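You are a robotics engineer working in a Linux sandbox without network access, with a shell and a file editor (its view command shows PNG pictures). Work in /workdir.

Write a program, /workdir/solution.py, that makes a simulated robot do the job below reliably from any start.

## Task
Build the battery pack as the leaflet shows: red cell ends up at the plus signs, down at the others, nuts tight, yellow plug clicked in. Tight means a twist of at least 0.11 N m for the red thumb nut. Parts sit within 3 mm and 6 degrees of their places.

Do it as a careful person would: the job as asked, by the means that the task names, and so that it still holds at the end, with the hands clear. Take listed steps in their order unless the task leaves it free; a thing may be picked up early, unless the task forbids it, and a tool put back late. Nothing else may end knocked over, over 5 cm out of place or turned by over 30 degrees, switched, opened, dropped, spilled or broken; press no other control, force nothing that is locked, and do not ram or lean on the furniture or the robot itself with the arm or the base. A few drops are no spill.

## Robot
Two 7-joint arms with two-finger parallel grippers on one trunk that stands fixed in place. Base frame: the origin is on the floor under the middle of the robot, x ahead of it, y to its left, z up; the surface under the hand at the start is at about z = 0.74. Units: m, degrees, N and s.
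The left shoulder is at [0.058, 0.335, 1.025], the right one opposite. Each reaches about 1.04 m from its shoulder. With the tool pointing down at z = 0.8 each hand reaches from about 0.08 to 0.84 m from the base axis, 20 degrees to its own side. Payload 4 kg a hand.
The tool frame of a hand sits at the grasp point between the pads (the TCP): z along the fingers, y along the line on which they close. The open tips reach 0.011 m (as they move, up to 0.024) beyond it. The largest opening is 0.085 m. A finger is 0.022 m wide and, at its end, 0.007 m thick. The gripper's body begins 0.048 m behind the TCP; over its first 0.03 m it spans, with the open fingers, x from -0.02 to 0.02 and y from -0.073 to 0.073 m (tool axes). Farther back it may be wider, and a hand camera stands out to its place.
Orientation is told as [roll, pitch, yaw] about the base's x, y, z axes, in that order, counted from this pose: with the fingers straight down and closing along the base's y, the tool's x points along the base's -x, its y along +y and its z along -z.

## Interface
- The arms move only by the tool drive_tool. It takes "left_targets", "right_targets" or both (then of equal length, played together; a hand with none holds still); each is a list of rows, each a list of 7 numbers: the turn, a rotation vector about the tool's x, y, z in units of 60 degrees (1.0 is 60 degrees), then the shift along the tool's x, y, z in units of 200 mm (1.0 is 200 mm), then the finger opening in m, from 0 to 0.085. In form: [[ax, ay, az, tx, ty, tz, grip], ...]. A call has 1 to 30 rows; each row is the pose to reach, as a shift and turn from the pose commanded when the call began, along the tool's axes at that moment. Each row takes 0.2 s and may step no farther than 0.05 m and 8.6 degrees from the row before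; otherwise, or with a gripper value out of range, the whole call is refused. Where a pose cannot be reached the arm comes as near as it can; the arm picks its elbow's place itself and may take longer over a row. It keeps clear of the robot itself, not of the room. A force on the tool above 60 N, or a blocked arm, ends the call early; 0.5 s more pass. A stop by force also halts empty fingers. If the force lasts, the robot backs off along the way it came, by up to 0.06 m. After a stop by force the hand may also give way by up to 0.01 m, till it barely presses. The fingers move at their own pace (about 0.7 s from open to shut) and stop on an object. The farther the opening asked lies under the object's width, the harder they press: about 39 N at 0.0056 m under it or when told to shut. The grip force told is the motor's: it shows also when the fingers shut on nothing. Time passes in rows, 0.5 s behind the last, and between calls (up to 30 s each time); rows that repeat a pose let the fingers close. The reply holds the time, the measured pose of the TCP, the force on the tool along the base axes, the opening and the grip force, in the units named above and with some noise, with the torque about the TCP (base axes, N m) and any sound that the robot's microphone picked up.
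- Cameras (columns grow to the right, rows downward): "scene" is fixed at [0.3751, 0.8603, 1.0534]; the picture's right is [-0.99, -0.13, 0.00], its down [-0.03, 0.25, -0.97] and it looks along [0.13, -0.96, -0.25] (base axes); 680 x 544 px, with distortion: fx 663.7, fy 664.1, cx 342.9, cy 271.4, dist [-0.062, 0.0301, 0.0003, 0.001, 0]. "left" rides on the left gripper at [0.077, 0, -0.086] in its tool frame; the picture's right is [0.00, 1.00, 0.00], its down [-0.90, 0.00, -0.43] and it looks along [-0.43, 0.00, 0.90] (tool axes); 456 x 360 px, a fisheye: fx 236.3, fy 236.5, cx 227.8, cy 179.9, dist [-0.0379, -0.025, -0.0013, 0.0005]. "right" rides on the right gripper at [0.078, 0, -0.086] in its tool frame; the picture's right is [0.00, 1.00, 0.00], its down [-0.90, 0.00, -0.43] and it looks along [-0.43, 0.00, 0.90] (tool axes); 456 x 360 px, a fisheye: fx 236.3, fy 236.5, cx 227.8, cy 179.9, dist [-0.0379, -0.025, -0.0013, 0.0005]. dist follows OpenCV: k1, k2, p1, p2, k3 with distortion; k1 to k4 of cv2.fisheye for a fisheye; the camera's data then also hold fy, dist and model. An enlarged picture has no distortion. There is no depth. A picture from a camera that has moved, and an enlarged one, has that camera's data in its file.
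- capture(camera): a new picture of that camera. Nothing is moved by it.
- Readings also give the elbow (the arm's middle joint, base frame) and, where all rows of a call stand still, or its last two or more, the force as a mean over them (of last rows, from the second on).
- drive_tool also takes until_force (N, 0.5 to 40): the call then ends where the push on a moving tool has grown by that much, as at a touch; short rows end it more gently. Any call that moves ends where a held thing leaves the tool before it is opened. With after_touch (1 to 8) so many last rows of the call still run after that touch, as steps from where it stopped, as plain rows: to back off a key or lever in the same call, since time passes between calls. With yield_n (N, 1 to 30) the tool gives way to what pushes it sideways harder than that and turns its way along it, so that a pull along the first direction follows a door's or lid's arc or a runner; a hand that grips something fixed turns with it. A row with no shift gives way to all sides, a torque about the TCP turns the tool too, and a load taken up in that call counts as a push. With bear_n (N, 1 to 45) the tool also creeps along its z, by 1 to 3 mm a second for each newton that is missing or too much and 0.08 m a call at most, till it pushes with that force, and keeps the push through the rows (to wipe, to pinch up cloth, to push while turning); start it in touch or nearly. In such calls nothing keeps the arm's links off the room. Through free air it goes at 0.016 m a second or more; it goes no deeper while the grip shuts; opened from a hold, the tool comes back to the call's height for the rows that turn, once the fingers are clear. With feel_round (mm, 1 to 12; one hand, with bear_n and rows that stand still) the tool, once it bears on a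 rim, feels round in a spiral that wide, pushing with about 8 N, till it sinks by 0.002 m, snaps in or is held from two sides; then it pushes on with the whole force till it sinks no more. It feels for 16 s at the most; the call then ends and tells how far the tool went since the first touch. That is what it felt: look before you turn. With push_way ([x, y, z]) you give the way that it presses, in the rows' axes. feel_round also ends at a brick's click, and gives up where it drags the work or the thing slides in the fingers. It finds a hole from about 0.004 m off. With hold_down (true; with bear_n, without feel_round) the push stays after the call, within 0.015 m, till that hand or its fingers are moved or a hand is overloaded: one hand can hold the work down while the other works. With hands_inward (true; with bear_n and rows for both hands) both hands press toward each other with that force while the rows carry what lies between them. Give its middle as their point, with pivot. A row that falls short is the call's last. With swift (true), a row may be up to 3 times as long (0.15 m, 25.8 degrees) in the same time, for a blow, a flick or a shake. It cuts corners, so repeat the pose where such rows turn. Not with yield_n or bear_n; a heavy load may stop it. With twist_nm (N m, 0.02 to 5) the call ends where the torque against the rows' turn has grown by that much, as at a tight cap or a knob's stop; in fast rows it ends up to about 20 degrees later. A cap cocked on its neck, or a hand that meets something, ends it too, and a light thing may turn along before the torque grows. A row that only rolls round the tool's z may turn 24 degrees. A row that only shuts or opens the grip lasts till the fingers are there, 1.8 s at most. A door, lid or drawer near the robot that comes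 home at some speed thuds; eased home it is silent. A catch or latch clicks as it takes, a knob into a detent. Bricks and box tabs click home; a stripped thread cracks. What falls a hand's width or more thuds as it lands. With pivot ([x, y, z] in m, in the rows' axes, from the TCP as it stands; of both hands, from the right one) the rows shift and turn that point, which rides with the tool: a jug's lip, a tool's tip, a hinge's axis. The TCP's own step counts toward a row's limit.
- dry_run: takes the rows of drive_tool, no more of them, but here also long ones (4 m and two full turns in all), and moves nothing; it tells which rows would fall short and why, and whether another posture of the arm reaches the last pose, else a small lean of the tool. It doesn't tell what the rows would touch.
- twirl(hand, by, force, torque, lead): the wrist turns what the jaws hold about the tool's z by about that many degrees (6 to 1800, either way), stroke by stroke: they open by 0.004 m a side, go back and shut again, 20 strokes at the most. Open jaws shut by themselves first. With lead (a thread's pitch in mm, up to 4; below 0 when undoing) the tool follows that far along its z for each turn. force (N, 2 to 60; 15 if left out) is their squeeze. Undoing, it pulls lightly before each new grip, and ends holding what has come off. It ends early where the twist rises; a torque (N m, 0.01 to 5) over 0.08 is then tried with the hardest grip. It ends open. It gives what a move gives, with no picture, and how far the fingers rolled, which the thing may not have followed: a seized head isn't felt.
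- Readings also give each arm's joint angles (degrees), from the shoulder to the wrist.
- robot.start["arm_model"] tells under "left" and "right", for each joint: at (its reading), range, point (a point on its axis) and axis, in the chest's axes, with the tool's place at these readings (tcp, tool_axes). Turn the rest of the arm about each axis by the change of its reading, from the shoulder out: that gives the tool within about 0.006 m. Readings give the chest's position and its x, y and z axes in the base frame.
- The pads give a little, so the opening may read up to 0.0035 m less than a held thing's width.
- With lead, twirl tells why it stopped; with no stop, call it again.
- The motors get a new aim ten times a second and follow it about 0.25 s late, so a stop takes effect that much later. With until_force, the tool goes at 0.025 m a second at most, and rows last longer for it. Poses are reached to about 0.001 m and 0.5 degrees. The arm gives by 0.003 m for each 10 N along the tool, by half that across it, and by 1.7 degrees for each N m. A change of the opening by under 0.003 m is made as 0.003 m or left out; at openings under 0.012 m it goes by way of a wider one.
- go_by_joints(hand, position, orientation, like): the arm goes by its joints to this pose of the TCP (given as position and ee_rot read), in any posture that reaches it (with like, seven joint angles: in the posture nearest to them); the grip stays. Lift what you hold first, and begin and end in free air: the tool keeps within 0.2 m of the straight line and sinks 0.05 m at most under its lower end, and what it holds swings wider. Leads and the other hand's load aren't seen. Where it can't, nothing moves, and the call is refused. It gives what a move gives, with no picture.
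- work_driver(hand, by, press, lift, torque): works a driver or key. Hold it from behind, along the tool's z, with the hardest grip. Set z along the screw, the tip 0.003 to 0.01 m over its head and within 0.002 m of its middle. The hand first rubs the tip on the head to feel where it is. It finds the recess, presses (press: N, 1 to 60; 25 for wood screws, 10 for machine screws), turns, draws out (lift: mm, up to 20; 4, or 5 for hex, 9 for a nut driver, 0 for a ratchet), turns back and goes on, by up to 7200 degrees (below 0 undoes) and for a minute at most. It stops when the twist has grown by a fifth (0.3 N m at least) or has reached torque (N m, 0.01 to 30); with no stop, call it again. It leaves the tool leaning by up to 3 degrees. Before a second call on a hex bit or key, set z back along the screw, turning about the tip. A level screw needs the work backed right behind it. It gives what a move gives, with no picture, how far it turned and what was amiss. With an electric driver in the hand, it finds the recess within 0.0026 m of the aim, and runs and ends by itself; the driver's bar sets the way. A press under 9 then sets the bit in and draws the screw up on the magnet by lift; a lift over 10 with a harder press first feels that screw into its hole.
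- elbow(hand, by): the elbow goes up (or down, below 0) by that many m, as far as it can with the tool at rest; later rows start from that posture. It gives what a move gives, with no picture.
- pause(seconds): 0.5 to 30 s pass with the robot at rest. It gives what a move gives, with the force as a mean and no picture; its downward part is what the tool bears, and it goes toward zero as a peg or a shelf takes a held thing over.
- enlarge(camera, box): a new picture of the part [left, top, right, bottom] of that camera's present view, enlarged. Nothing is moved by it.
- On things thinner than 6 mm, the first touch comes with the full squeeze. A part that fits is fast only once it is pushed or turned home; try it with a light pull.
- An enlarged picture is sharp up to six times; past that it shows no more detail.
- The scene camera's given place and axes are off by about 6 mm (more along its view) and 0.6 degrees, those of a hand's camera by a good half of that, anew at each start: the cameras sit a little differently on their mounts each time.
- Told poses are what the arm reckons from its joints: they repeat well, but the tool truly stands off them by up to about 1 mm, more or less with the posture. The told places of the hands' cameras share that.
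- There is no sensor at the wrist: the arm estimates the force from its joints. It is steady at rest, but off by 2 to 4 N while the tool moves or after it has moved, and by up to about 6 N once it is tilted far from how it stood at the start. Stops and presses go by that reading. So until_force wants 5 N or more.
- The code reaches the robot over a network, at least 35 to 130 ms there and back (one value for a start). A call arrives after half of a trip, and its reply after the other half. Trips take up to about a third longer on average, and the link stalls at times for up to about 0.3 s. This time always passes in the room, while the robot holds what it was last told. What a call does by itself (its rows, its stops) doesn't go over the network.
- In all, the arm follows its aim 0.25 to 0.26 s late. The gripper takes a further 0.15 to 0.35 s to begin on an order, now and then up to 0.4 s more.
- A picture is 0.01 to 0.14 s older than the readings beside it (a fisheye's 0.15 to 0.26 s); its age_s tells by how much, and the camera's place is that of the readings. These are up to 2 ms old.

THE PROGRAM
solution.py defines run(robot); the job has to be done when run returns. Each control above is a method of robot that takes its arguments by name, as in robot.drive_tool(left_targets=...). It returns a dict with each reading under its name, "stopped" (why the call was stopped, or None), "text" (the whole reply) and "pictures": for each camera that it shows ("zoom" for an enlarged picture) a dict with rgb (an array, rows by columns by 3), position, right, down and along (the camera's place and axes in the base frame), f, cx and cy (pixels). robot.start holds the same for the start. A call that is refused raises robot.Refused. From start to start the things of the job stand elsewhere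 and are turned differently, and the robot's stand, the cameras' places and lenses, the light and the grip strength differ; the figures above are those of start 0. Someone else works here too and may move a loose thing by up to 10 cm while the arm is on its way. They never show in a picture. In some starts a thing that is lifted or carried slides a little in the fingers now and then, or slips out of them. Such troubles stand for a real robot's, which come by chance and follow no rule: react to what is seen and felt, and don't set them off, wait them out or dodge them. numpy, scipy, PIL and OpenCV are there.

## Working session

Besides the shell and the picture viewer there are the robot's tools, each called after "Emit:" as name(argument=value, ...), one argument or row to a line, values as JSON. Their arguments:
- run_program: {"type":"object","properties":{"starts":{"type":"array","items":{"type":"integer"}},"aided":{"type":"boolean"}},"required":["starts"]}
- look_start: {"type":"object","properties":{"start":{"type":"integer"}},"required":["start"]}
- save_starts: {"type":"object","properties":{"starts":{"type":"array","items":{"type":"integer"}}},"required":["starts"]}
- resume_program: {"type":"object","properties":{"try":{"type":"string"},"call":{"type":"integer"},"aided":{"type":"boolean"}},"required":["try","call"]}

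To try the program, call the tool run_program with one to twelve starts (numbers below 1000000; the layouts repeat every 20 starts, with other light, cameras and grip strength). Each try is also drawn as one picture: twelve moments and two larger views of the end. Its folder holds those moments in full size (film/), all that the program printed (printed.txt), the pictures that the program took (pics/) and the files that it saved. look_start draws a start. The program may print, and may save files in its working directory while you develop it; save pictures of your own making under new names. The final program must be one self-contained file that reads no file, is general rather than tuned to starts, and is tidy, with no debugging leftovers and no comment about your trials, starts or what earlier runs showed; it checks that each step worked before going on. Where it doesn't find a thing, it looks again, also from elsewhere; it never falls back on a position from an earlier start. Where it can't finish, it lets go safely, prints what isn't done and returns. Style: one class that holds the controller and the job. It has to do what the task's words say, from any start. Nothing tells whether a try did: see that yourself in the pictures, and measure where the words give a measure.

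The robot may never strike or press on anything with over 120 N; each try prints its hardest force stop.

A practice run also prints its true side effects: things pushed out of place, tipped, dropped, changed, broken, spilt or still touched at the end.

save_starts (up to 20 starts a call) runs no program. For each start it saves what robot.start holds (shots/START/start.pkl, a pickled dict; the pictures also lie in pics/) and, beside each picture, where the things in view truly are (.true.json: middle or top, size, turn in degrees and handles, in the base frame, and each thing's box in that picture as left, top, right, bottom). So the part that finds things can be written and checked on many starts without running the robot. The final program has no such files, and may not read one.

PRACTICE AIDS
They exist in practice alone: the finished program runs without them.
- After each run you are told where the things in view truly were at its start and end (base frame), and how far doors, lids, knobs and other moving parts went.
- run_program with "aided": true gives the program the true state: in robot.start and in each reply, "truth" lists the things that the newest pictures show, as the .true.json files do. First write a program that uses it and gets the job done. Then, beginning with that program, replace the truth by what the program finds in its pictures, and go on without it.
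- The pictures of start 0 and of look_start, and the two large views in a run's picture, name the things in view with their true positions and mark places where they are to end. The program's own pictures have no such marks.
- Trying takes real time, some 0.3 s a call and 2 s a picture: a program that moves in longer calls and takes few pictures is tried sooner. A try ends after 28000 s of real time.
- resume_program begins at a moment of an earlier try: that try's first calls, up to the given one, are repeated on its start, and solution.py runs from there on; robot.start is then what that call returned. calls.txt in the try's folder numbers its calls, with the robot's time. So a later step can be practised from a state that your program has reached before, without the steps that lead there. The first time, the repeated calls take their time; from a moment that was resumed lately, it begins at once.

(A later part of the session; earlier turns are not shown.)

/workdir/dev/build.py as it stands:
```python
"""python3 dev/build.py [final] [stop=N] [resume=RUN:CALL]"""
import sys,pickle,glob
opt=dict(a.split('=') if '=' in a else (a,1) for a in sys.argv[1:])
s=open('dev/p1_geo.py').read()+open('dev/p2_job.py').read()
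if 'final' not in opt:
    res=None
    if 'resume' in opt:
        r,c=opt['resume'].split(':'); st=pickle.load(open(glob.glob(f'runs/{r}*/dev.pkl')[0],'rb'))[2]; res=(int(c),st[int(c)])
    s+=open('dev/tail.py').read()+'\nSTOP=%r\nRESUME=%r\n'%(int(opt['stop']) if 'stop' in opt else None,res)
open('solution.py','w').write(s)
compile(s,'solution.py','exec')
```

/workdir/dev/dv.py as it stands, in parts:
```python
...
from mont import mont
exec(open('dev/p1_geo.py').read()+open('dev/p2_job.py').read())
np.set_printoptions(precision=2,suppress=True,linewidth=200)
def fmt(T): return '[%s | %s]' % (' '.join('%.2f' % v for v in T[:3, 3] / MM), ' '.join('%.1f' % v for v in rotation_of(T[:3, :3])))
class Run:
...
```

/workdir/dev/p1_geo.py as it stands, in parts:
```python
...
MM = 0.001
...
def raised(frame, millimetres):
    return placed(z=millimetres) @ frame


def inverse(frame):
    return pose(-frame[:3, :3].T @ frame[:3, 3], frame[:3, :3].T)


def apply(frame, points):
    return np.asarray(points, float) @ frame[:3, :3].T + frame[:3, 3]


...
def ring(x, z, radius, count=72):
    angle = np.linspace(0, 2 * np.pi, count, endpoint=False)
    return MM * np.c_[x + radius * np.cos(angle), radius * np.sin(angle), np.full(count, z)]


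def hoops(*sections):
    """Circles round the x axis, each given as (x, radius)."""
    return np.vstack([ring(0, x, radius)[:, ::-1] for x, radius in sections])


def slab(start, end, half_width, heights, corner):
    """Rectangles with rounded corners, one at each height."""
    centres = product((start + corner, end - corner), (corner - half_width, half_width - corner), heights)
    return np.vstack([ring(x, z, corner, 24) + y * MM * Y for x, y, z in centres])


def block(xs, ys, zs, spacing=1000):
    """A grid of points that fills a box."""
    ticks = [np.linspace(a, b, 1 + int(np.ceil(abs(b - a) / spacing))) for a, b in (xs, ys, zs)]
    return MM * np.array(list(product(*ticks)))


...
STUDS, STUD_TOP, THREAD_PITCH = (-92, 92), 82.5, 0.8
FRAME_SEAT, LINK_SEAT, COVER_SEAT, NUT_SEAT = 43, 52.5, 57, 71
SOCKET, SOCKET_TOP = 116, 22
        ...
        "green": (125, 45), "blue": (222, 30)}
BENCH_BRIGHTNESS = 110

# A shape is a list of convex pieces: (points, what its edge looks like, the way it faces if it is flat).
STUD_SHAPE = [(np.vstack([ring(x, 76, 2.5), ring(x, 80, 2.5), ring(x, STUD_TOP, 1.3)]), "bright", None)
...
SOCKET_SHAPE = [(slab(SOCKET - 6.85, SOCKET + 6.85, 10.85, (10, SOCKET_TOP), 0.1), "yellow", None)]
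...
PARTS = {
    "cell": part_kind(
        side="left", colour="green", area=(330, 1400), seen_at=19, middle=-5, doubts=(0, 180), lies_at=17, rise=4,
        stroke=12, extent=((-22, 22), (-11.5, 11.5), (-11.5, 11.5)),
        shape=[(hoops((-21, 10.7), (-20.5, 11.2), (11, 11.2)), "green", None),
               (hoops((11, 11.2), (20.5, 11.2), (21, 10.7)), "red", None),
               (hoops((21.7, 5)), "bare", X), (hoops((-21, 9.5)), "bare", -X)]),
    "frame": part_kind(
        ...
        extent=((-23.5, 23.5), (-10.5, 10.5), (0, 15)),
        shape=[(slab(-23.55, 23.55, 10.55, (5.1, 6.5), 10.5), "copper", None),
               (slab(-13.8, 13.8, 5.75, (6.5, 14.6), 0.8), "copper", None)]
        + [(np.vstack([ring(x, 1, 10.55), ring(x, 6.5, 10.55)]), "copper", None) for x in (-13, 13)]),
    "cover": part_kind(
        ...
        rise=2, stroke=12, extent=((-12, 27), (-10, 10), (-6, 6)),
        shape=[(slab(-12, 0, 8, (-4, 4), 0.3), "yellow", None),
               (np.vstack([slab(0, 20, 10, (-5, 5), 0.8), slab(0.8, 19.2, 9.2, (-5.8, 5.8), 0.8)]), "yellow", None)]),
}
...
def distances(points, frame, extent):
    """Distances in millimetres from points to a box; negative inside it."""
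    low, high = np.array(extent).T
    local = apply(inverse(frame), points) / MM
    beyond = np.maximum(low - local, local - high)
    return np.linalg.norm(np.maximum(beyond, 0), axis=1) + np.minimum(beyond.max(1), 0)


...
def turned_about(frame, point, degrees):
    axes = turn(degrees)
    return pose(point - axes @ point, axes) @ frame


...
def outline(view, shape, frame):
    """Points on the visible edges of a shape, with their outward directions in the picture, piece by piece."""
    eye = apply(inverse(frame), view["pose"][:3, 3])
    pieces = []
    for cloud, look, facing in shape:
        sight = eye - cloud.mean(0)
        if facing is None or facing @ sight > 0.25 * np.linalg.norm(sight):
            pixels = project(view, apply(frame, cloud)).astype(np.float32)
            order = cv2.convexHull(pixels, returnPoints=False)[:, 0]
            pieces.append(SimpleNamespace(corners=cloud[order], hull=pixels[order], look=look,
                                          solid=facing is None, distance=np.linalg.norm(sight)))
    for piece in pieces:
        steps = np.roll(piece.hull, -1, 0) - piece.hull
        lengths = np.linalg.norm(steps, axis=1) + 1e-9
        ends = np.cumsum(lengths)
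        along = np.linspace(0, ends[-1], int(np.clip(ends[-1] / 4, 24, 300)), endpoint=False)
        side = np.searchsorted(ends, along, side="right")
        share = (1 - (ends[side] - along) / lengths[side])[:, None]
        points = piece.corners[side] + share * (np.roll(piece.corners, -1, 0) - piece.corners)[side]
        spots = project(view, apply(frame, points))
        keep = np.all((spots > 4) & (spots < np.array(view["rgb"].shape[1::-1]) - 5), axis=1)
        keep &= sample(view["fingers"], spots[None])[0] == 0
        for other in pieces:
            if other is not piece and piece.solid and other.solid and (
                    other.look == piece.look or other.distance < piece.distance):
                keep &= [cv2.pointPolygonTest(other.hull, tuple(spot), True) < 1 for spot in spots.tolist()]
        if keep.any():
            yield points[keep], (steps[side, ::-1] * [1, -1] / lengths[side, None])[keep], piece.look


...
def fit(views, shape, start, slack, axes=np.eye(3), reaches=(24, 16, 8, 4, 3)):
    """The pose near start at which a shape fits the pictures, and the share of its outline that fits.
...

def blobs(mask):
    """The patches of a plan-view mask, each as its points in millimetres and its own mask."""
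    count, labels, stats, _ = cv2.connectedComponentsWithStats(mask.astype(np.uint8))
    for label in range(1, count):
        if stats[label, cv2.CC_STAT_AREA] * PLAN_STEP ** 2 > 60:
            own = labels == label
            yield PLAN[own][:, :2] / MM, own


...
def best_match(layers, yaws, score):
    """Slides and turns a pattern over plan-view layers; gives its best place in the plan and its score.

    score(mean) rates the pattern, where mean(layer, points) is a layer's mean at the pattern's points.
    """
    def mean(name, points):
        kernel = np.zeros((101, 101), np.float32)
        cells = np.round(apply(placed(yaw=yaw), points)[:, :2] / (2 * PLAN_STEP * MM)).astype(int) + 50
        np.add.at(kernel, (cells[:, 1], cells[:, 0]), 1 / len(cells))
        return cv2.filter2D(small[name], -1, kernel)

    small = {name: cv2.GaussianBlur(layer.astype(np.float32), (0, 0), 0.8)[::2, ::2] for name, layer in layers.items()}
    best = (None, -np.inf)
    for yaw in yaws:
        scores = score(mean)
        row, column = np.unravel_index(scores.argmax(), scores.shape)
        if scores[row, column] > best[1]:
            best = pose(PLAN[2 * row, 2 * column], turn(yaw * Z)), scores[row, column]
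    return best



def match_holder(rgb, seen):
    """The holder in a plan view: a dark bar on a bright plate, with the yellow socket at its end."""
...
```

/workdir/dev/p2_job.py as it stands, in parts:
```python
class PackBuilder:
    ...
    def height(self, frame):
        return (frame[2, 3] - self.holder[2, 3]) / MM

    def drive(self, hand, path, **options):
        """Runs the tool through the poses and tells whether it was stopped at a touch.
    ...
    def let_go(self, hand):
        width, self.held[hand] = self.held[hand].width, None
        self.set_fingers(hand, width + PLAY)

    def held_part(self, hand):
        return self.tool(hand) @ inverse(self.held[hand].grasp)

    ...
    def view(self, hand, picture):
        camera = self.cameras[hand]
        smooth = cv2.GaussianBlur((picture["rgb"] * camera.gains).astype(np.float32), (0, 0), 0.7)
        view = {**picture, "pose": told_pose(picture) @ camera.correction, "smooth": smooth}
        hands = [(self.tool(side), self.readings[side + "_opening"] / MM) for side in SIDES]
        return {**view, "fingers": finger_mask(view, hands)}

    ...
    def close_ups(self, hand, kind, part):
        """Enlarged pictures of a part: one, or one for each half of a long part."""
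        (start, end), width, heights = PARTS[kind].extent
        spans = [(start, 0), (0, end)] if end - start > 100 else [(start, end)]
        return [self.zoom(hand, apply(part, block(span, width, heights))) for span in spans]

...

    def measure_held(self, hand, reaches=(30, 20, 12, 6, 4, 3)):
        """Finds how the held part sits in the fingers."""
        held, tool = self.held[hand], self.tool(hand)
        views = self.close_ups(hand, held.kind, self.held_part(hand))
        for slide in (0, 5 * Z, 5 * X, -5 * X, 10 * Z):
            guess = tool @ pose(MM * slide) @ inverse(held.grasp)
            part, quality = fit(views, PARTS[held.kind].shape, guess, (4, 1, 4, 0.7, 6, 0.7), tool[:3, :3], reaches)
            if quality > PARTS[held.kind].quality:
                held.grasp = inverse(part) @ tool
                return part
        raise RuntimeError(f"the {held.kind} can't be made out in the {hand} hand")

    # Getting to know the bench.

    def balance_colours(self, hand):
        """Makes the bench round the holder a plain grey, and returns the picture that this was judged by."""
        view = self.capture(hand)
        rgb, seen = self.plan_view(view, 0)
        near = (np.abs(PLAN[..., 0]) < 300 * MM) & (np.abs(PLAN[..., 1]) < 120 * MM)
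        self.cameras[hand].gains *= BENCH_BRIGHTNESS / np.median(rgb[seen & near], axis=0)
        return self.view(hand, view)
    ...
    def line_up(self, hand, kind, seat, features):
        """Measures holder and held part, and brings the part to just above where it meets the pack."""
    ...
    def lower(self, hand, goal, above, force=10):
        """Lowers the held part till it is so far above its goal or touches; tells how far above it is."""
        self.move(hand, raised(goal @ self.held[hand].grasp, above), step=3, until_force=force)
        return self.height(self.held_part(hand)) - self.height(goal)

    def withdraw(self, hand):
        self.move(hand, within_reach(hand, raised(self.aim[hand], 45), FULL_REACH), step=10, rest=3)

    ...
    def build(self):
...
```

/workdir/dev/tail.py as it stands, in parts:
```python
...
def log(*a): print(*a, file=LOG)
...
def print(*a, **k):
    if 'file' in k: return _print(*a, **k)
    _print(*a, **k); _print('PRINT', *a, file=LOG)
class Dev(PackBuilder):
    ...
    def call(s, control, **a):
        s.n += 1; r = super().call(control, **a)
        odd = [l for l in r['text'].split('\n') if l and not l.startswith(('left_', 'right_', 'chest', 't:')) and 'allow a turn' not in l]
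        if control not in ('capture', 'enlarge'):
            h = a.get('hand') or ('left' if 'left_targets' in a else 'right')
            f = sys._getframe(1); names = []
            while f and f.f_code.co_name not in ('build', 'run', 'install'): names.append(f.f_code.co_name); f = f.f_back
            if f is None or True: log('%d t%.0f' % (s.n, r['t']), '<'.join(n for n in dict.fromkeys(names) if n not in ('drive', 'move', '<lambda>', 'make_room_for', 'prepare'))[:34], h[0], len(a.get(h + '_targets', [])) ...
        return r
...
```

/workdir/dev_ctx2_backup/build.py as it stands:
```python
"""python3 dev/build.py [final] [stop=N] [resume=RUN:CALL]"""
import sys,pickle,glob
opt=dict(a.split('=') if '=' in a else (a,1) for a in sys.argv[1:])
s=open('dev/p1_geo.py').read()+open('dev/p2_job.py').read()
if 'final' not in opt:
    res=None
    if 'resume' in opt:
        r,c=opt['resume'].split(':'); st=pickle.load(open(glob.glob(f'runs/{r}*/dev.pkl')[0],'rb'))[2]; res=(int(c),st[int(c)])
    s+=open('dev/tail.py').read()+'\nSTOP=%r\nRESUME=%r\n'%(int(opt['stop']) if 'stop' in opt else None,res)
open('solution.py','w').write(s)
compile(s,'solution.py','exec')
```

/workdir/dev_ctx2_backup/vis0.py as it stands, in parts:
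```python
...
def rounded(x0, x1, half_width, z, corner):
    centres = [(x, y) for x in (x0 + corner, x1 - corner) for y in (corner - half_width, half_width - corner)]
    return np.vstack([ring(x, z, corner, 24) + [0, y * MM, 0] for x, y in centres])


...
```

View /workdir/dev/m_cell.png

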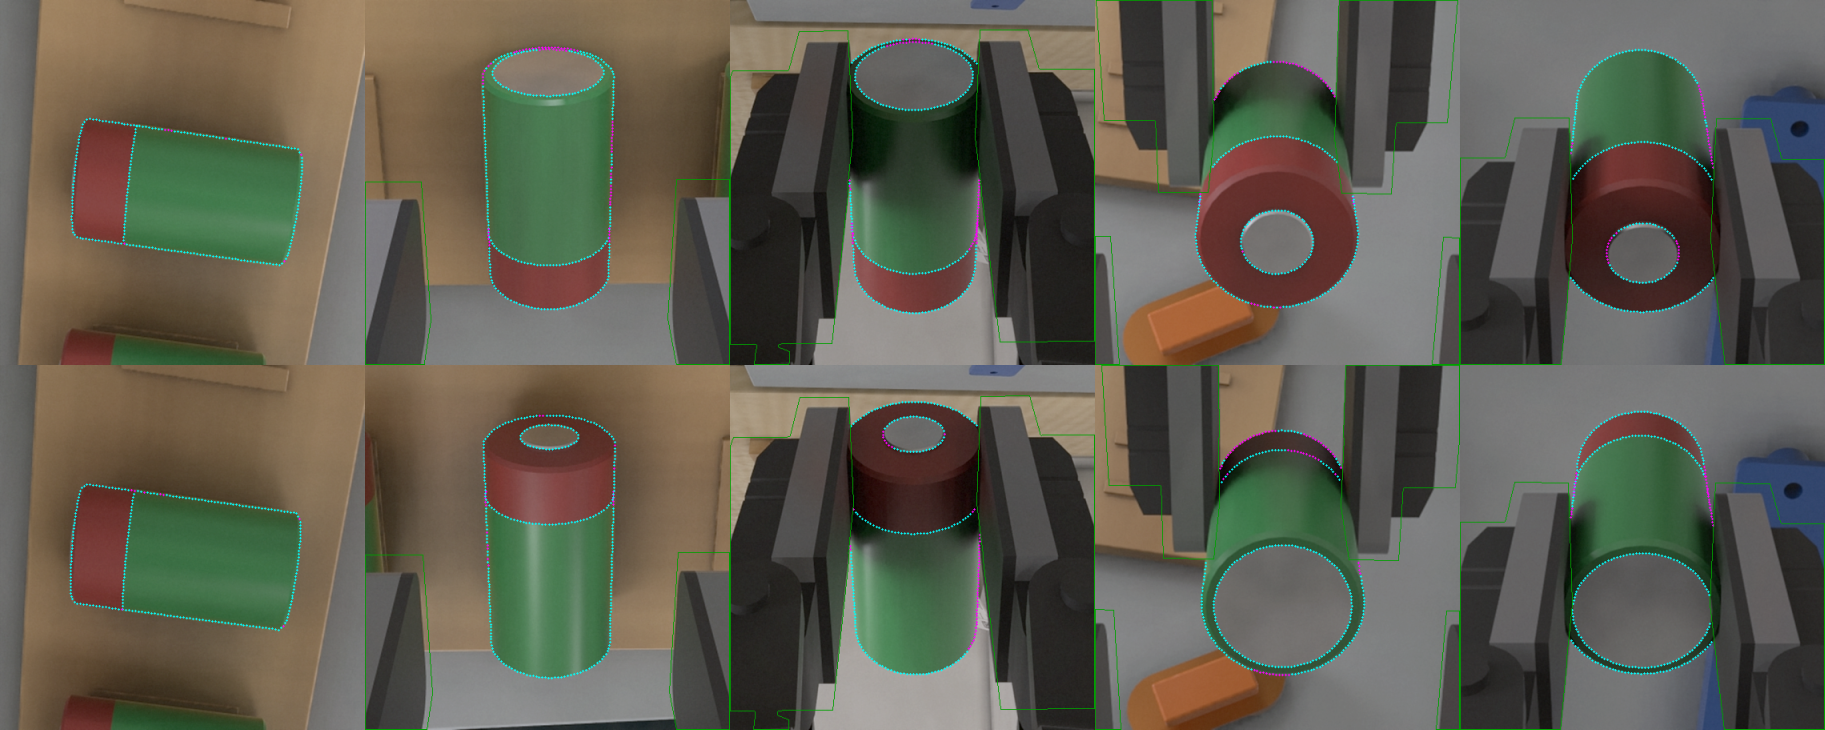

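View /workdir/dev/m_link.png

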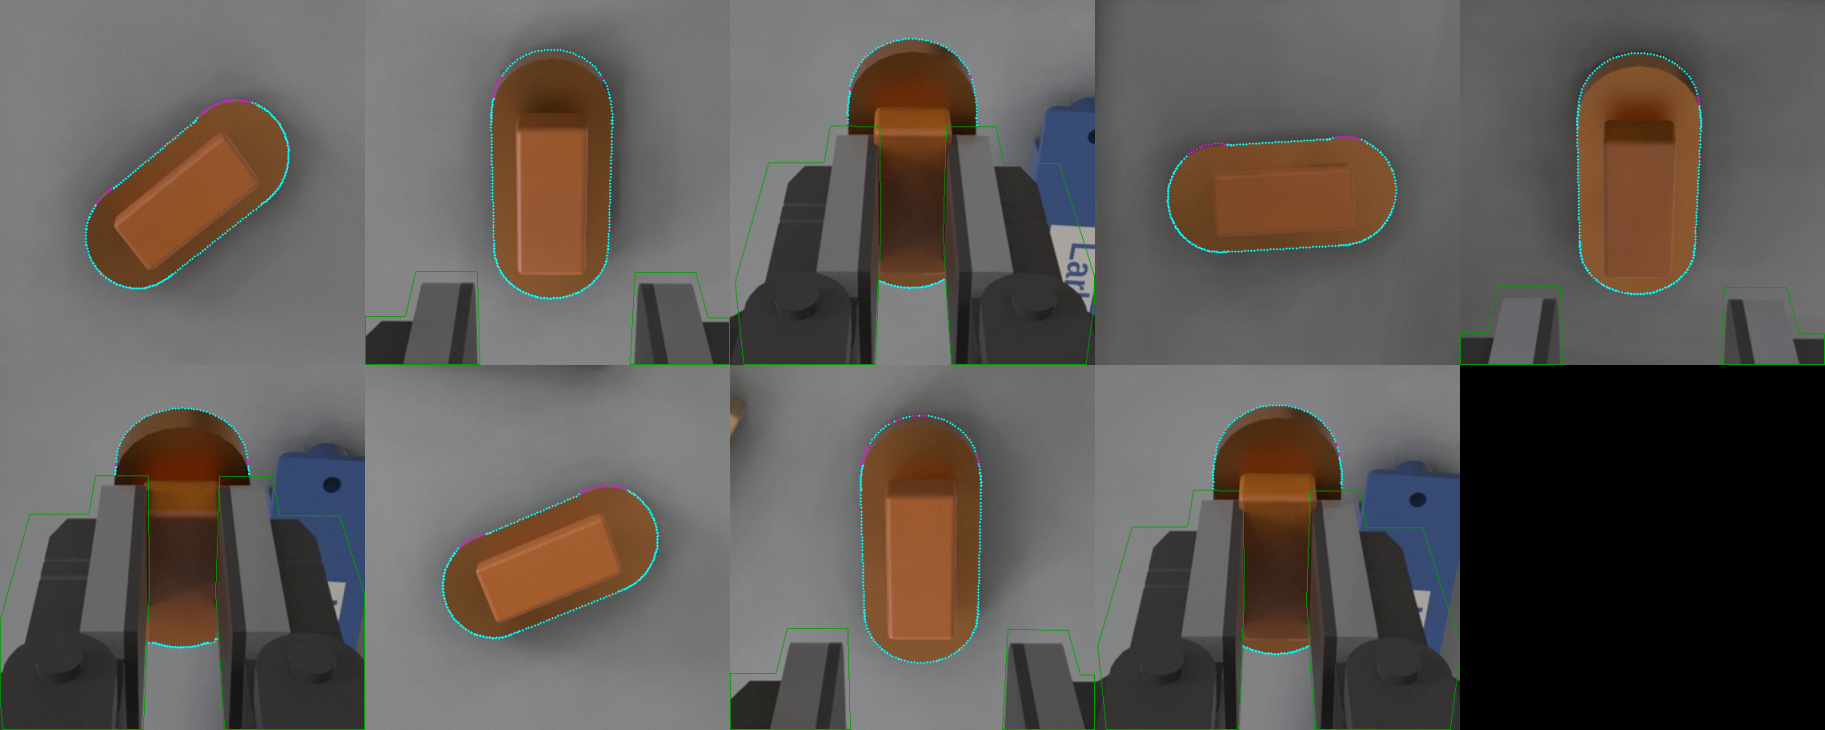

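View /workdir/dev/m_nut.png

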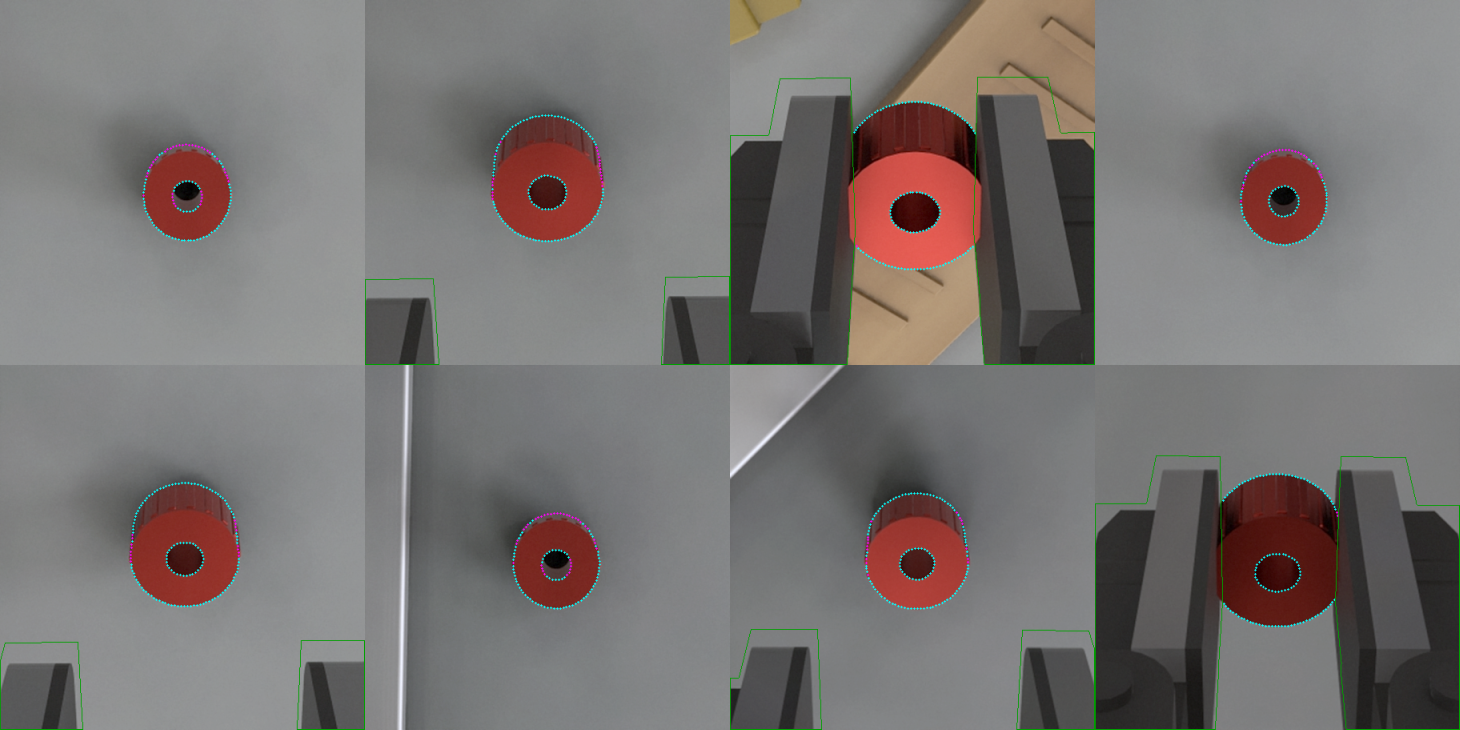

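```bash
cd /workdir && python3 - <<'E'
p=open('dev/p1_geo.py').read()
def rep(s,a,b):
    assert s.count(a)==1,(s.count(a),a); return s.replace(a,b)
p=rep(p,'''def block(xs''','''def rounded(points, radius):
    """Small balls round the points."""
    directions = np.array([way for way in product((-2, -1, 0, 1, 2), repeat=3) if 2 in np.abs(way)])
    return (points[:, None] + radius * MM * directions / np.linalg.norm(directions, axis=1)[:, None]).reshape(-1, 3)


def block(xs''')
p=rep(p,'''        shape=[(slab(-12, 0, 8, (-4, 4), 0.3), "yellow", None),
               (np.vstack([slab(0, 20, 10, (-5, 5), 0.8), slab(0.8, 19.2, 9.2, (-5.8, 5.8), 0.8)]), "yellow", None)]),''',
'''        shape=[(np.vstack([block((-11.2, 0), (-8, 8), (-4, 4)), block((-12, -12), (-7.2, 7.2), (-3.2, 3.2))]),
                "yellow", None),
               (rounded(block((1.6, 18.4), (-8.4, 8.4), (-4.4, 4.4)), 1.6), "yellow", None),
               (rounded(ring(20.65, 0, 4.85, 24), 1.55), "red", None)]),''')
p=rep(p,'''        shape=[(slab(-23.55, 23.55, 10.55, (5.1, 6.5), 10.5), "copper", None),
               (slab(-13.8, 13.8, 5.75, (6.5, 14.6), 0.8), "copper", None)]
        + [(np.vstack([ring(x, 1, 10.55), ring(x, 6.5, 10.55)]), "copper", None) for x in (-13, 13)]),''',
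'''        shape=[(slab(-23.55, 23.55, 10.55, (6, 7), 10.5), "copper", None),
               (slab(-14, 14, 5.7, (7, 14.9), 0.8), "copper", None)]
        + [(np.vstack([ring(x, 0, 8.5), ring(x, 1.7, 10.5), ring(x, 7, 10.5)]), "copper", None) for x in (-13, 13)]),''')
p=rep(p,'''        shape=[(hoops((-21, 10.7), (-20.5, 11.2), (11, 11.2)), "green", None),
               (hoops((11, 11.2), (20.5, 11.2), (21, 10.7)), "red", None),
               (hoops((21.7, 5)), "bare", X), (hoops((-21, 9.5)), "bare", -X)]),''',
'''        shape=[(hoops((-21, 10.55), (-20.35, 11.2), (11, 11.2)), "green", None),
               (hoops((11, 11.2), (20.35, 11.2), (21, 10.55)), "red", None),
               (hoops((21.7, 4.95)), "bare", X), (hoops((-21.1, 9.45)), "bare", -X)]),''')
p=rep(p,'''solid=facing is None, distance=np.linalg.norm(sight)))''','''solid=facing is None, distance=np.linalg.norm(sight),
                                          extent=np.c_[cloud.min(0), cloud.max(0)] / MM))''')
p=rep(p,'''            if other is not piece and piece.solid and other.solid and (
                    other.look == piece.look or other.distance < piece.distance):
                keep &= [cv2.pointPolygonTest(other.hull, tuple(spot), True) < 1 for spot in spots.tolist()]
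''','''            if other is not piece and piece.solid and other.solid:
                keep &= distances(points, np.eye(4), other.extent) > -0.3
                if other.look == piece.look or other.distance < piece.distance:
                    keep &= [cv2.pointPolygonTest(other.hull, tuple(spot), True) < 1 for spot in spots.tolist()]
''')
p=rep(p,'''def blobs(mask):''','''def best_fit(views, shape, starts, slack, axes=np.eye(3), reaches=(24, 16, 8, 4, 3)):
    """The best of the fits from several starts. The search ends at one that leaves no doubt."""
    best = None, -1
    for start in starts:
        best = max(best, fit(views, shape, start, slack, axes, reaches), key=lambda result: result[1])
        if best[1] > SURE_FIT:
            break
    return best


def blobs(mask):''')
p=rep(p,"BENCH_BRIGHTNESS = 110\n","BENCH_BRIGHTNESS = 110\nSURE_FIT = 0.8\n")
p=rep(p,"FRAME_SEAT, LINK_SEAT, COVER_SEAT, NUT_SEAT = 43, 52.5, 57, 71","FRAME_SEAT, LINK_SEAT, COVER_SEAT, THREAD_START, NUT_SEAT = 44, 53, 58, 77, 72")
p=rep(p,"    return best\n\n\n\ndef match_holder","    return best\n\n\ndef match_holder")
open('dev/p1_geo.py','w').write(p)
j=open('dev/p2_job.py').read()
a=j.index("    def measure_held"); b=j.index("    # Getting to know")
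j=j[:a]+'''    def measure_held(self, hand):
        """Finds how the held part sits in the fingers; it may have slid or swung between them."""
        held, tool = self.held[hand], self.tool(hand)
        expected, pads = self.held_part(hand), apply(tool, 15 * MM * Z)
        starts = (raised(turned_about(expected, pads, swing * tool[:3, 1]), -slide)
                  for swing, slide in product((0, 12, -12, 30, -30), (0, 4, 8, -4, 13)))
        part, quality = best_fit(self.close_ups(hand, held.kind, expected), PARTS[held.kind].shape, starts,
                                 (3, 1, 3, 0.7, 5, 0.7), tool[:3, :3])
        if quality < PARTS[held.kind].quality:
            raise RuntimeError(f"the {held.kind} can't be made out in the {hand} hand")
        held.grasp = inverse(part) @ tool
        return part

'''+j[b:]
open('dev/p2_job.py','w').write(j)
E
cat > dev/refit.py <<'E'
import sys,time; sys.path.insert(0,'dev')
from dv import *
r=Run(sys.argv[1]); seen=set()
for who,name,ns,shape,start,slack,axes,reaches,res in r.fits:
    if name=='feat' or (ns[0] in seen and name!='plug') or (len(sys.argv)>2 and name not in sys.argv[2:]): continue
    seen.add(ns[0]); V=[r.view(n) for n in ns]; t=time.time()
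    T,q=fit(V,PARTS[name].shape,start,slack,axes)
    print(who[:12].ljust(12),name,ns,'q %.2f->%.2f'%(res[1],q),'d',fmt(inverse(start)@T),'%.2fs'%(time.time()-t))
E
python3 dev/refit.py 009
```

```text
<genexpr>    cell [51] q 0.96->0.92 d [-0.08 0.02 1.77 | 3.7 -0.6 -0.9] 0.03s
fit_loose    cell [53] q 0.81->0.80 d [0.02 -0.49 0.99 | 0.8 0.9 0.0] 0.05s
measure_held cell [60] q 0.61->0.74 d [-0.29 0.09 -0.23 | 0.0 0.2 0.2] 0.05s
fetch_uprigh cell [63] q 0.74->0.83 d [2.93 0.28 1.38 | 0.5 -0.4 -0.2] 0.04s
measure_held cell [75] q 0.71->0.83 d [-0.71 -0.15 -0.66 | 0.1 -0.3 -0.0] 0.04s
<genexpr>    cell [86] q 0.95->0.94 d [0.49 0.25 2.13 | 0.6 -2.5 0.7] 0.03s
fit_loose    cell [88] q 0.82->0.77 d [-0.25 -0.44 0.87 | -0.8 2.8 0.3] 0.04s
measure_held cell [95] q 0.65->0.78 d [0.10 -0.01 0.20 | 0.0 0.4 0.0] 0.04s
fetch_uprigh cell [98] q 0.76->0.82 d [2.87 0.05 1.26 | -0.8 -0.4 -0.2] 0.03s
measure_held cell [110] q 0.68->0.83 d [-0.64 -0.16 -0.33 | 0.1 -0.3 0.2] 0.04s
<genexpr>    cell [121] q 0.94->0.93 d [0.09 0.35 2.70 | -0.6 -2.5 0.8] 0.03s
fit_loose    cell [123] q 0.78->0.74 d [-0.62 -0.67 0.33 | -0.9 3.2 0.4] 0.04s
measure_held cell [130] q 0.62->0.74 d [0.04 -0.29 -0.20 | 0.0 0.2 0.2] 0.04s
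fetch_uprigh cell [133] q 0.74->0.79 d [2.54 0.28 1.03 | -0.6 -0.4 -0.3] 0.04s
measure_held cell [145] q 0.68->0.81 d [0.14 -0.35 -0.07 | 0.0 -0.0 0.3] 0.04s
<genexpr>    cell [156] q 0.96->0.98 d [-0.02 0.45 1.96 | 1.4 -0.4 1.7] 0.03s
fit_loose    cell [158] q 0.94->0.90 d [0.40 -0.08 1.04 | -1.6 -0.2 0.2] 0.04s
measure_held cell [164] q 0.61->0.80 d [0.22 0.08 -0.38 | -0.2 -0.9 0.4] 0.04s
fetch_uprigh cell [167] q 0.68->0.80 d [-2.10 -0.08 0.86 | 1.8 0.8 -0.3] 0.04s
measure_held cell [180] q 0.75->0.88 d [0.08 0.01 0.60 | 0.0 0.2 -0.1] 0.04s
<genexpr>    cell [191] q 0.94->0.91 d [-0.01 0.15 2.43 | -1.3 -2.4 -0.3] 0.03s
fit_loose    cell [193] q 0.94->0.88 d [-0.01 -0.26 0.10 | -2.6 1.6 0.6] 0.04s
measure_held cell [199] q 0.60->0.78 d [0.55 0.12 0.55 | -0.2 -0.5 0.2] 0.03s
fetch_uprigh cell [202] q 0.69->0.81 d [-1.97 -0.26 0.93 | 1.8 0.8 -0.2] 0.03s
measure_held cell [214] q 0.76->0.89 d [0.01 0.04 -0.01 | -0.0 0.3 0.2] 0.04s
<genexpr>    cell [225] q 0.93->0.93 d [0.25 0.35 2.11 | -2.0 -2.5 -0.1] 0.03s
fit_loose    cell [227] q 0.96->0.93 d [0.17 -0.22 1.06 | -3.8 1.7 0.5] 0.03s
measure_held cell [233] q 0.63->0.79 d [0.06 0.18 -0.07 | -0.0 -0.9 -0.2] 0.03s
fetch_uprigh cell [236] q 0.67->0.81 d [-2.18 -0.17 1.38 | 1.8 0.8 -0.1] 0.04s
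measure_held cell [250] q 0.74->0.88 d [-0.25 0.28 -0.47 | 0.0 0.1 0.3] 0.04s
<genexpr>    frame [260] q 0.89->0.89 d [-4.58 -4.03 0.16 | 0.2 -0.1 1.5] 0.05s
fit_loose    frame [262, 263] q 0.85->0.85 d [-0.07 -0.08 0.30 | -0.2 0.0 0.0] 0.11s
<genexpr>    frame [275] q 0.69->0.69 d [-6.32 -3.29 -2.99 | 4.6 -2.0 5.5] 0.07s
fit_loose    frame [277, 278] q 0.18->0.18 d [0.75 1.75 -0.33 | -0.9 0.5 -0.9] 0.11s
<genexpr>    frame [283] q 0.89->0.89 d [-4.09 -4.55 0.17 | 0.1 -0.2 5.2] 0.07s
fit_loose    frame [285, 286] q 0.89->0.89 d [0.23 -0.02 0.34 | -0.1 0.1 0.1] 0.10s
measure_held frame [295, 296] q 0.87->0.86 d [-0.44 -0.09 -4.59 | 0.1 0.1 0.0] 0.10s
<genexpr>    link [306] q 1.00->1.00 d [-0.53 -1.04 -0.32 | -3.7 1.3 0.0] 0.05s
fit_loose    link [308] q 0.97->0.98 d [0.77 0.11 1.11 | 4.0 -1.6 0.2] 0.05s
measure_held link [325] q 0.53->0.98 d [0.13 0.12 -1.05 | 0.0 -0.2 0.1] 0.05s
<genexpr>    link [339] q 1.00->1.00 d [0.61 -1.01 0.25 | -4.4 -1.1 -0.4] 0.06s
fit_loose    link [341] q 0.99->0.99 d [-0.69 0.33 0.92 | 3.9 1.6 -0.2] 0.06s
measure_held link [352] q 0.39->0.97 d [0.08 -0.19 -1.07 | -0.0 -0.3 0.1] 0.05s
<genexpr>    link [365] q 1.00->1.00 d [-0.42 -1.28 -0.19 | -4.3 1.3 -0.3] 0.06s
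fit_loose    link [367] q 0.93->0.93 d [0.58 0.32 1.09 | 4.9 -1.6 0.3] 0.05s
measure_held link [376] q 0.46->0.98 d [-0.35 -0.15 -1.25 | -0.0 -0.1 0.2] 0.04s
<genexpr>    cover [386] q 1.00->1.00 d [-0.10 -0.44 0.43 | -0.6 -0.0 0.1] 0.04s
fit_loose    cover [388, 389] q 0.99->0.99 d [-0.02 -0.23 0.21 | 0.5 -0.0 0.1] 0.07s
measure_held cover [398, 399] q 0.83->0.89 d [-0.21 0.14 -0.18 | -0.3 0.4 0.1] 0.06s
<genexpr>    nut [410] q 0.77->0.77 d [-0.11 1.90 -0.87 | 8.4 -1.9 -2.0] 0.02s
fit_loose    nut [412] q 0.88->0.88 d [-0.07 -1.99 1.25 | -8.2 2.1 4.8] 0.02s
measure_held nut [419] q 0.77->0.99 d [0.01 -0.02 0.97 | 0.1 -0.0 -0.0] 0.02s
<genexpr>    nut [432] q 0.80->0.80 d [-1.27 -0.15 0.92 | 1.6 5.4 -1.0] 0.02s
fit_loose    nut [436] q 0.90->0.90 d [1.04 -0.29 -0.05 | -0.3 -5.6 -19.9] 0.02s
<genexpr>    nut [451] q 0.72->0.72 d [1.12 -0.19 0.60 | -2.8 -3.7 -0.1] 0.02s
fit_loose    nut [454] q 0.89->0.89 d [-0.86 0.58 0.76 | 3.4 3.2 12.4] 0.02s
measure_held nut [461] q 0.72->0.98 d [-0.10 -0.40 -0.17 | -0.0 -0.3 -0.0] 0.02s
<genexpr>    plug [475] q 0.90->0.86 d [0.09 0.67 -0.08 | 3.0 0.6 -0.2] 0.04s
<genexpr>    plug [475] q 0.10->0.07 d [0.13 1.85 2.13 | 11.2 1.6 -9.2] 0.04s
<genexpr>    plug [475] q 0.00->0.00 d [0.00 0.00 0.00 | 0.0 0.0 0.0] 0.01s
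<genexpr>    plug [475] q 0.10->0.09 d [0.83 -1.65 -4.88 | 5.0 9.5 3.2] 0.04s
<genexpr>    plug [475] q 0.26->0.24 d [0.29 -0.29 -4.57 | 3.8 -14.3 -8.4] 0.03s
<genexpr>    plug [475] q 0.10->0.13 d [-1.03 0.79 -9.54 | 18.3 -11.3 -9.3] 0.04s
<genexpr>    plug [475] q 0.00->0.00 d [0.00 0.00 0.00 | 0.0 0.0 0.0] 0.01s
<genexpr>    plug [475] q 0.10->0.08 d [-0.02 0.31 -0.54 | 5.2 6.4 8.3] 0.04s
fit_loose    plug [477] q 0.85->0.93 d [-0.56 -0.67 3.33 | -0.8 -2.2 -0.1] 0.04s
measure_held plug [484] q 0.62->0.94 d [0.06 -0.11 -0.36 | 0.2 -0.7 -0.1] 0.03s
fetch_uprigh plug [487] q 0.50->0.93 d [2.40 0.22 -2.40 | 1.5 -4.2 1.6] 0.04s
measure_held plug [499] q 0.73->0.89 d [1.79 -0.26 1.05 | -0.3 7.6 0.5] 0.04s
```

```bash
cd /workdir && python3 - <<'E'
def rep(s,a,b):
    assert s.count(a)==1,(s.count(a),a); return s.replace(a,b)
b=open('dev/build.py').read()
b=rep(b,"    s+=open('dev/tail.py').read()+","    s+=open('dev/tail.py').read()+(open('dev/exp_%s.py'%opt['exp']).read() if 'exp' in opt else '')+")
open('dev/build.py','w').write(b)
t=open('dev/tail.py').read()
t=rep(t,"'F', r[h + '_contact_force'],","'F', r[h + '_contact_force'], 'T', r[h + '_torque'],")
open('dev/tail.py','w').write(t)
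E
cat > dev/exp_plug.py <<'E'
def plug_in(self, seat):
    hand='right'
    goal = self.line_up(hand, "plug", seat, SOCKET_SHAPE)
    log('short', self.lower(hand, goal, -3, 10))
    self.close_ups(hand, 'plug', self.held_part(hand))
    way = (self.aim[hand][:3, :3].T @ -Z).tolist()
    self.drive(hand, [self.aim[hand]] * 2, bear_n=45, push_way=way, feel_round=3)
    self.aim[hand] = self.tool(hand)
    log('short', self.height(self.held_part(hand)) - self.height(goal))
    self.close_ups(hand, 'plug', self.held_part(hand))
    self.call('pause', seconds=1)
    self.let_go(hand)
    self.withdraw(hand)
    self.close_ups(hand, 'plug', goal)
Dev.plug_in = plug_in
E
python3 dev/build.py resume=009:469 exp=plug
```

```text
(no output)
```

Emit:
resume_program(
  try="009_start0",
  call=469,
)

```text
start 0: the program ran to its end; ended at 1297 s after 42 calls; force stops 0; side effects: none; picture: runs/010_start0/film.png
truly, at the start (base frame, m): green cell middle [0.493, 0.286, 0.759], turned -98.0 degrees; green cell middle [0.487, 0.245, 0.759], turned -98.0 degrees; green cell middle [0.482, 0.203, 0.759], turned -98.0 degrees; green cell middle [0.476, 0.162, 0.759], turned -98.0 degrees; green cell middle [0.47, 0.12, 0.759], turned -98.0 degrees; green cell middle [0.464, 0.078, 0.759], turned -98.0 degrees; grey cell frame middle [0.446, -0.28, 0.747], turned -78.0 degrees; copper link middle [0.687, 0.019, 0.748], turned 4.0 degrees; copper link middle [0.73, -0.351, 0.748], turned 39.0 degrees; copper link middle [0.48, 0.009, 0.748], turned 22.0 degrees; blue pack cover middle [0.576, -0.319, 0.747], turned -99.0 degrees; red thumb nut middle [0.599, 0.343, 0.746], turned 83.0 degrees; red thumb nut middle [0.709, 0.273, 0.746], turned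 20.0 degrees; yellow arming plug middle [0.564, 0.188, 0.746], turned -127.0 degrees; cell board middle [0.479, 0.182, 0.745], turned -98.0 degrees; plug rest middle [0.632, 0.186, 0.746], turned -95.0 degrees
truly, at the end (base frame, m): green cell middle [0.598, -0.088, 0.771], turned -3.0 degrees; green cell middle [0.602, -0.036, 0.771], turned -4.0 degrees; green cell middle [0.607, 0.016, 0.771], turned -4.0 degrees; green cell middle [0.6, -0.062, 0.771], turned 176.0 degrees; green cell middle [0.604, -0.01, 0.771], turned 177.0 degrees; green cell middle [0.609, 0.042, 0.771], turned 175.0 degrees; grey cell frame middle [0.603, -0.023, 0.791], turned -95.0 degrees; blue pack cover middle [0.603, -0.023, 0.805], turned -95.0 degrees; red thumb nut middle [0.595, -0.114, 0.818], turned 144.0 degrees; red thumb nut middle [0.611, 0.069, 0.818], turned 25.0 degrees; yellow arming plug middle [0.593, -0.139, 0.77], turned -95.0 degrees; folded yellow club t-shirt middle [0.528, 0.657, 0.75], turned -96.0 degrees; cell board middle [0.479, 0.182, 0.745], turned -98.0 degrees; damper middle [0.393, -0.769, 0.8], turned -95.0 degrees; red coil spring middle [0.487, -0.765, 0.769], turned -95.0 degrees; plug rest middle [0.632, 0.186, 0.746], turned -95.0 degrees
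```

```bash
cd /workdir; cut -c1-420 runs/010*/log.txt | tail -32; python3 dev/dv.py 010 475 477 484 487 499 503 505 509
```

```text
483 t1234 travel<fetch_upright l 30 [511.8  54.8 902.5] [-0.1, -35.4, -135.6] F [-0.3, 0.8, -2.7] T [-0.34, 0.14, -0.06] o16.0 j4 68 j7 -48 
484 t1237 travel<fetch_upright l 12 [500.6  23.5 905. ] [0.1, -44.8, -90.2] F [-0.7, -0.1, -1.4] T [-0.14, -0.14, -0.08] o16.0 j4 104 j7 -53 
   fit best_fit plug [485] q 0.88 [499.89 -1.83 899.97 | -35.2 -36.4 -85.3] d [1.43 -0.66 -1.42 | 0.6 -1.0 -0.6]
   held [14.43 -0.66 -21.42 | 0.6 -1.0 -0.6]
486 t1242 travel<fetch_upright r 17 [498.5 -52.8 988.2] [1.3, 29.2, -89.6] F [-0.9, 1.8, -1.9] T [-0.2, -0.01, -0.23] o37.7 j4 94 j7 84 
487 t1243 fetch_upright r 5 [498.3 -35.7 958.1] [1.3, 29.2, -89.6] F [-0.3, 2.8, 1.0] T [-0.4, -0.02, -0.08] o37.7 j4 95 j7 84 
   fit fetch_upright plug [488] q 0.94 [500.11 -1.17 900.49 | -34.6 -35.6 -86.3] d [-0.09 0.22 0.83 | -0.4 1.0 -0.7]
489 t1244 settle<fetch_upright r 2 [498.6 -29.4 946.3] [1.2, 30.2, -90.1] F [-2.4, 2.0, -0.9] T [-0.21, -0.26, -0.24] o37.7 j4 97 j7 86 
   settled 0.21 mm 0.29 deg
490 t1246 fetch_upright r 6 [499.1 -18.4 926.8] [1.1, 30.2, -90.1] F [-2.6, 1.4, -1.0] T [-0.09, -0.36, -0.23] o37.7 j4 97 j7 86 
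491 t1248 set_fingers<take_hold<fetch_uprigh r 1 [499.4 -18.6 926.9] [1.1, 30.2, -90.7] F [1.0, 2.4, -0.6] T [-0.31, 0.07, -0.04] o20.1 j4 98 j7 86 
492 t1249 set_fingers<let_go<fetch_upright l 1 [500.3  23.3 905.2] [0.3, -45.3, -90.4] F [-1.4, -0.1, -1.3] T [-0.27, -0.11, 0.1] o25.8 j4 104 j7 -52 
493 t1250 fetch_upright l 3 [500.4  73.  954.1] [0.0, -45.0, -89.8] F [-0.9, -1.5, -0.9] T [-0.09, -0.09, -0.04] o25.8 j4 103 j7 -57 
494 t1257 travel<park<fetch_upright l 30 [ 379.8  429.6 1000. ] [0.1, -0.2, 119.9] F [1.3, -0.1, -0.3] T [0.09, 0.03, -0.01] o25.8 j4 108 j7 77 
495 t1258 travel<park<fetch_upright l 2 [379.8 429.6 999.9] [0.1, -0.2, 119.9] F [1.3, -0.2, -0.4] T [0.13, 0.03, -0.01] o25.8 j4 108 j7 77 
496 t1264 travel<locate<line_up<plug_in r 30 [551.7 -81.7 893.7] [0.2, 0.0, 84.9] F [0.0, 1.5, -2.0] T [-0.3, 0.08, -0.02] o20.1 j4 78 j7 -94 
497 t1266 travel<locate<line_up<plug_in r 4 [551.8 -81.5 893.9] [0.2, 0.0, 85.0] F [0.0, 1.7, -1.9] T [-0.31, 0.08, -0.01] o20.1 j4 78 j7 -94 
   fit locate feat [498] q 0.99 [602.40 -21.02 739.69 | -0.0 -0.0 -95.0] d [0.07 0.39 -0.00 | -0.0 0.0 -0.0]
   fit best_fit plug [499] q 0.90 [551.19 -83.46 862.98 | 55.4 -60.1 71.5] d [0.59 0.33 0.75 | 0.1 -0.4 0.1]
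   held [-2.01 0.33 -30.92 | 0.1 -75.4 0.2]
500 t1269 travel<line_up<plug_in r 10 [ 592.  -141.8  818.9] [-0.2, -14.7, 85.0] F [-0.6, 2.5, -0.7] T [-0.23, -0.15, -0.26] o20.1 j4 87 j7 -69 
501 t1270 settle<line_up<plug_in r 2 [ 592.2 -142.5  806.2] [-0.2, -14.7, 84.9] F [-2.1, 2.5, -1.0] T [-0.41, -0.12, 0.03] o20.1 j4 87 j7 -68 
502 t1271 settle<line_up<plug_in r 2 [ 592.3 -142.3  806.7] [-0.2, -14.8, 85.0] F [-2.2, 2.5, -1.0] T [-0.44, -0.13, 0.03] o20.1 j4 87 j7 -68 
   settled 0.52 mm 0.37 deg
503 t1273 lower<plug_in r 6 [ 592.8 -142.7  796.3] [0.3, -14.6, 84.8] F [-0.7, 4.0, -1.6] T [-0.72, 0.08, -0.04] o20.1 j4 87 j7 -68 ["stopped in row 6 (right hand): the force on the tool changed by as much as was asked; the commanded pose now lies on the row's line, as far along as the tool got"]
short 4.141925600100517
505 t1285 plug_in r 2 [ 592.5 -145.8  792.5] [0.3, -17.9, 84.9] F [-2.7, 1.9, -1.4] T [-0.51, -0.16, -0.12] o20.1 j4 88 j7 -64 ['the right tool went since the first touch: [-0.0005, -0.0029, -0.0039]', 'heard: snap', 'stopped in row 2 (right hand): it sank and bears again, or is held from two sides; the commanded pose is now the measured one']
short 0.7292053228340478
507 t1287 plug_in r 0 [ 592.7 -145.8  792.5] [0.3, -17.9, 85.0] F [-2.9, 2.2, -1.2] T [-0.43, -0.2, -0.13] o20.1 j4 88 j7 -64 
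508 t1288 set_fingers<let_go<plug_in r 1 [ 593.5 -145.8  792.3] [0.3, -17.9, 85.0] F [-1.9, 3.6, -0.9] T [-0.62, -0.11, -0.25] o29.6 j4 88 j7 -64 
509 t1290 withdraw<plug_in r 8 [ 593.1 -146.   837. ] [0.3, -17.9, 85.0] F [-0.9, 2.7, -0.7] T [-0.42, -0.19, -0.27] o29.6 j4 87 j7 -68 
511 t1297 travel<park r 30 [ 380.  -429.9  999. ] [-0.2, 0.1, -120.2] F [-0.4, 3.9, -1.8] T [-0.7, 0.08, -0.11] o29.6 j4 109 j7 82 Traceback (most recent call last):
  File "/workdir/dev/dv.py", line 34, in <module>
    F=[f for f in r.fits if n in f[2]]; v=r.view(n)
                                          ~~~~~~^^^
  File "/workdir/dev/dv.py", line 11, in view
    v=dict(s.views[n]); f=sorted(glob.glob(s.dir+'/pics/*.png'),key=lambda x:int(x.split('/')[-1].split('_')[0]))[-len(s.views):][list(s.views).index(n):]
           ~~~~~~~^^^
KeyError: 484
```

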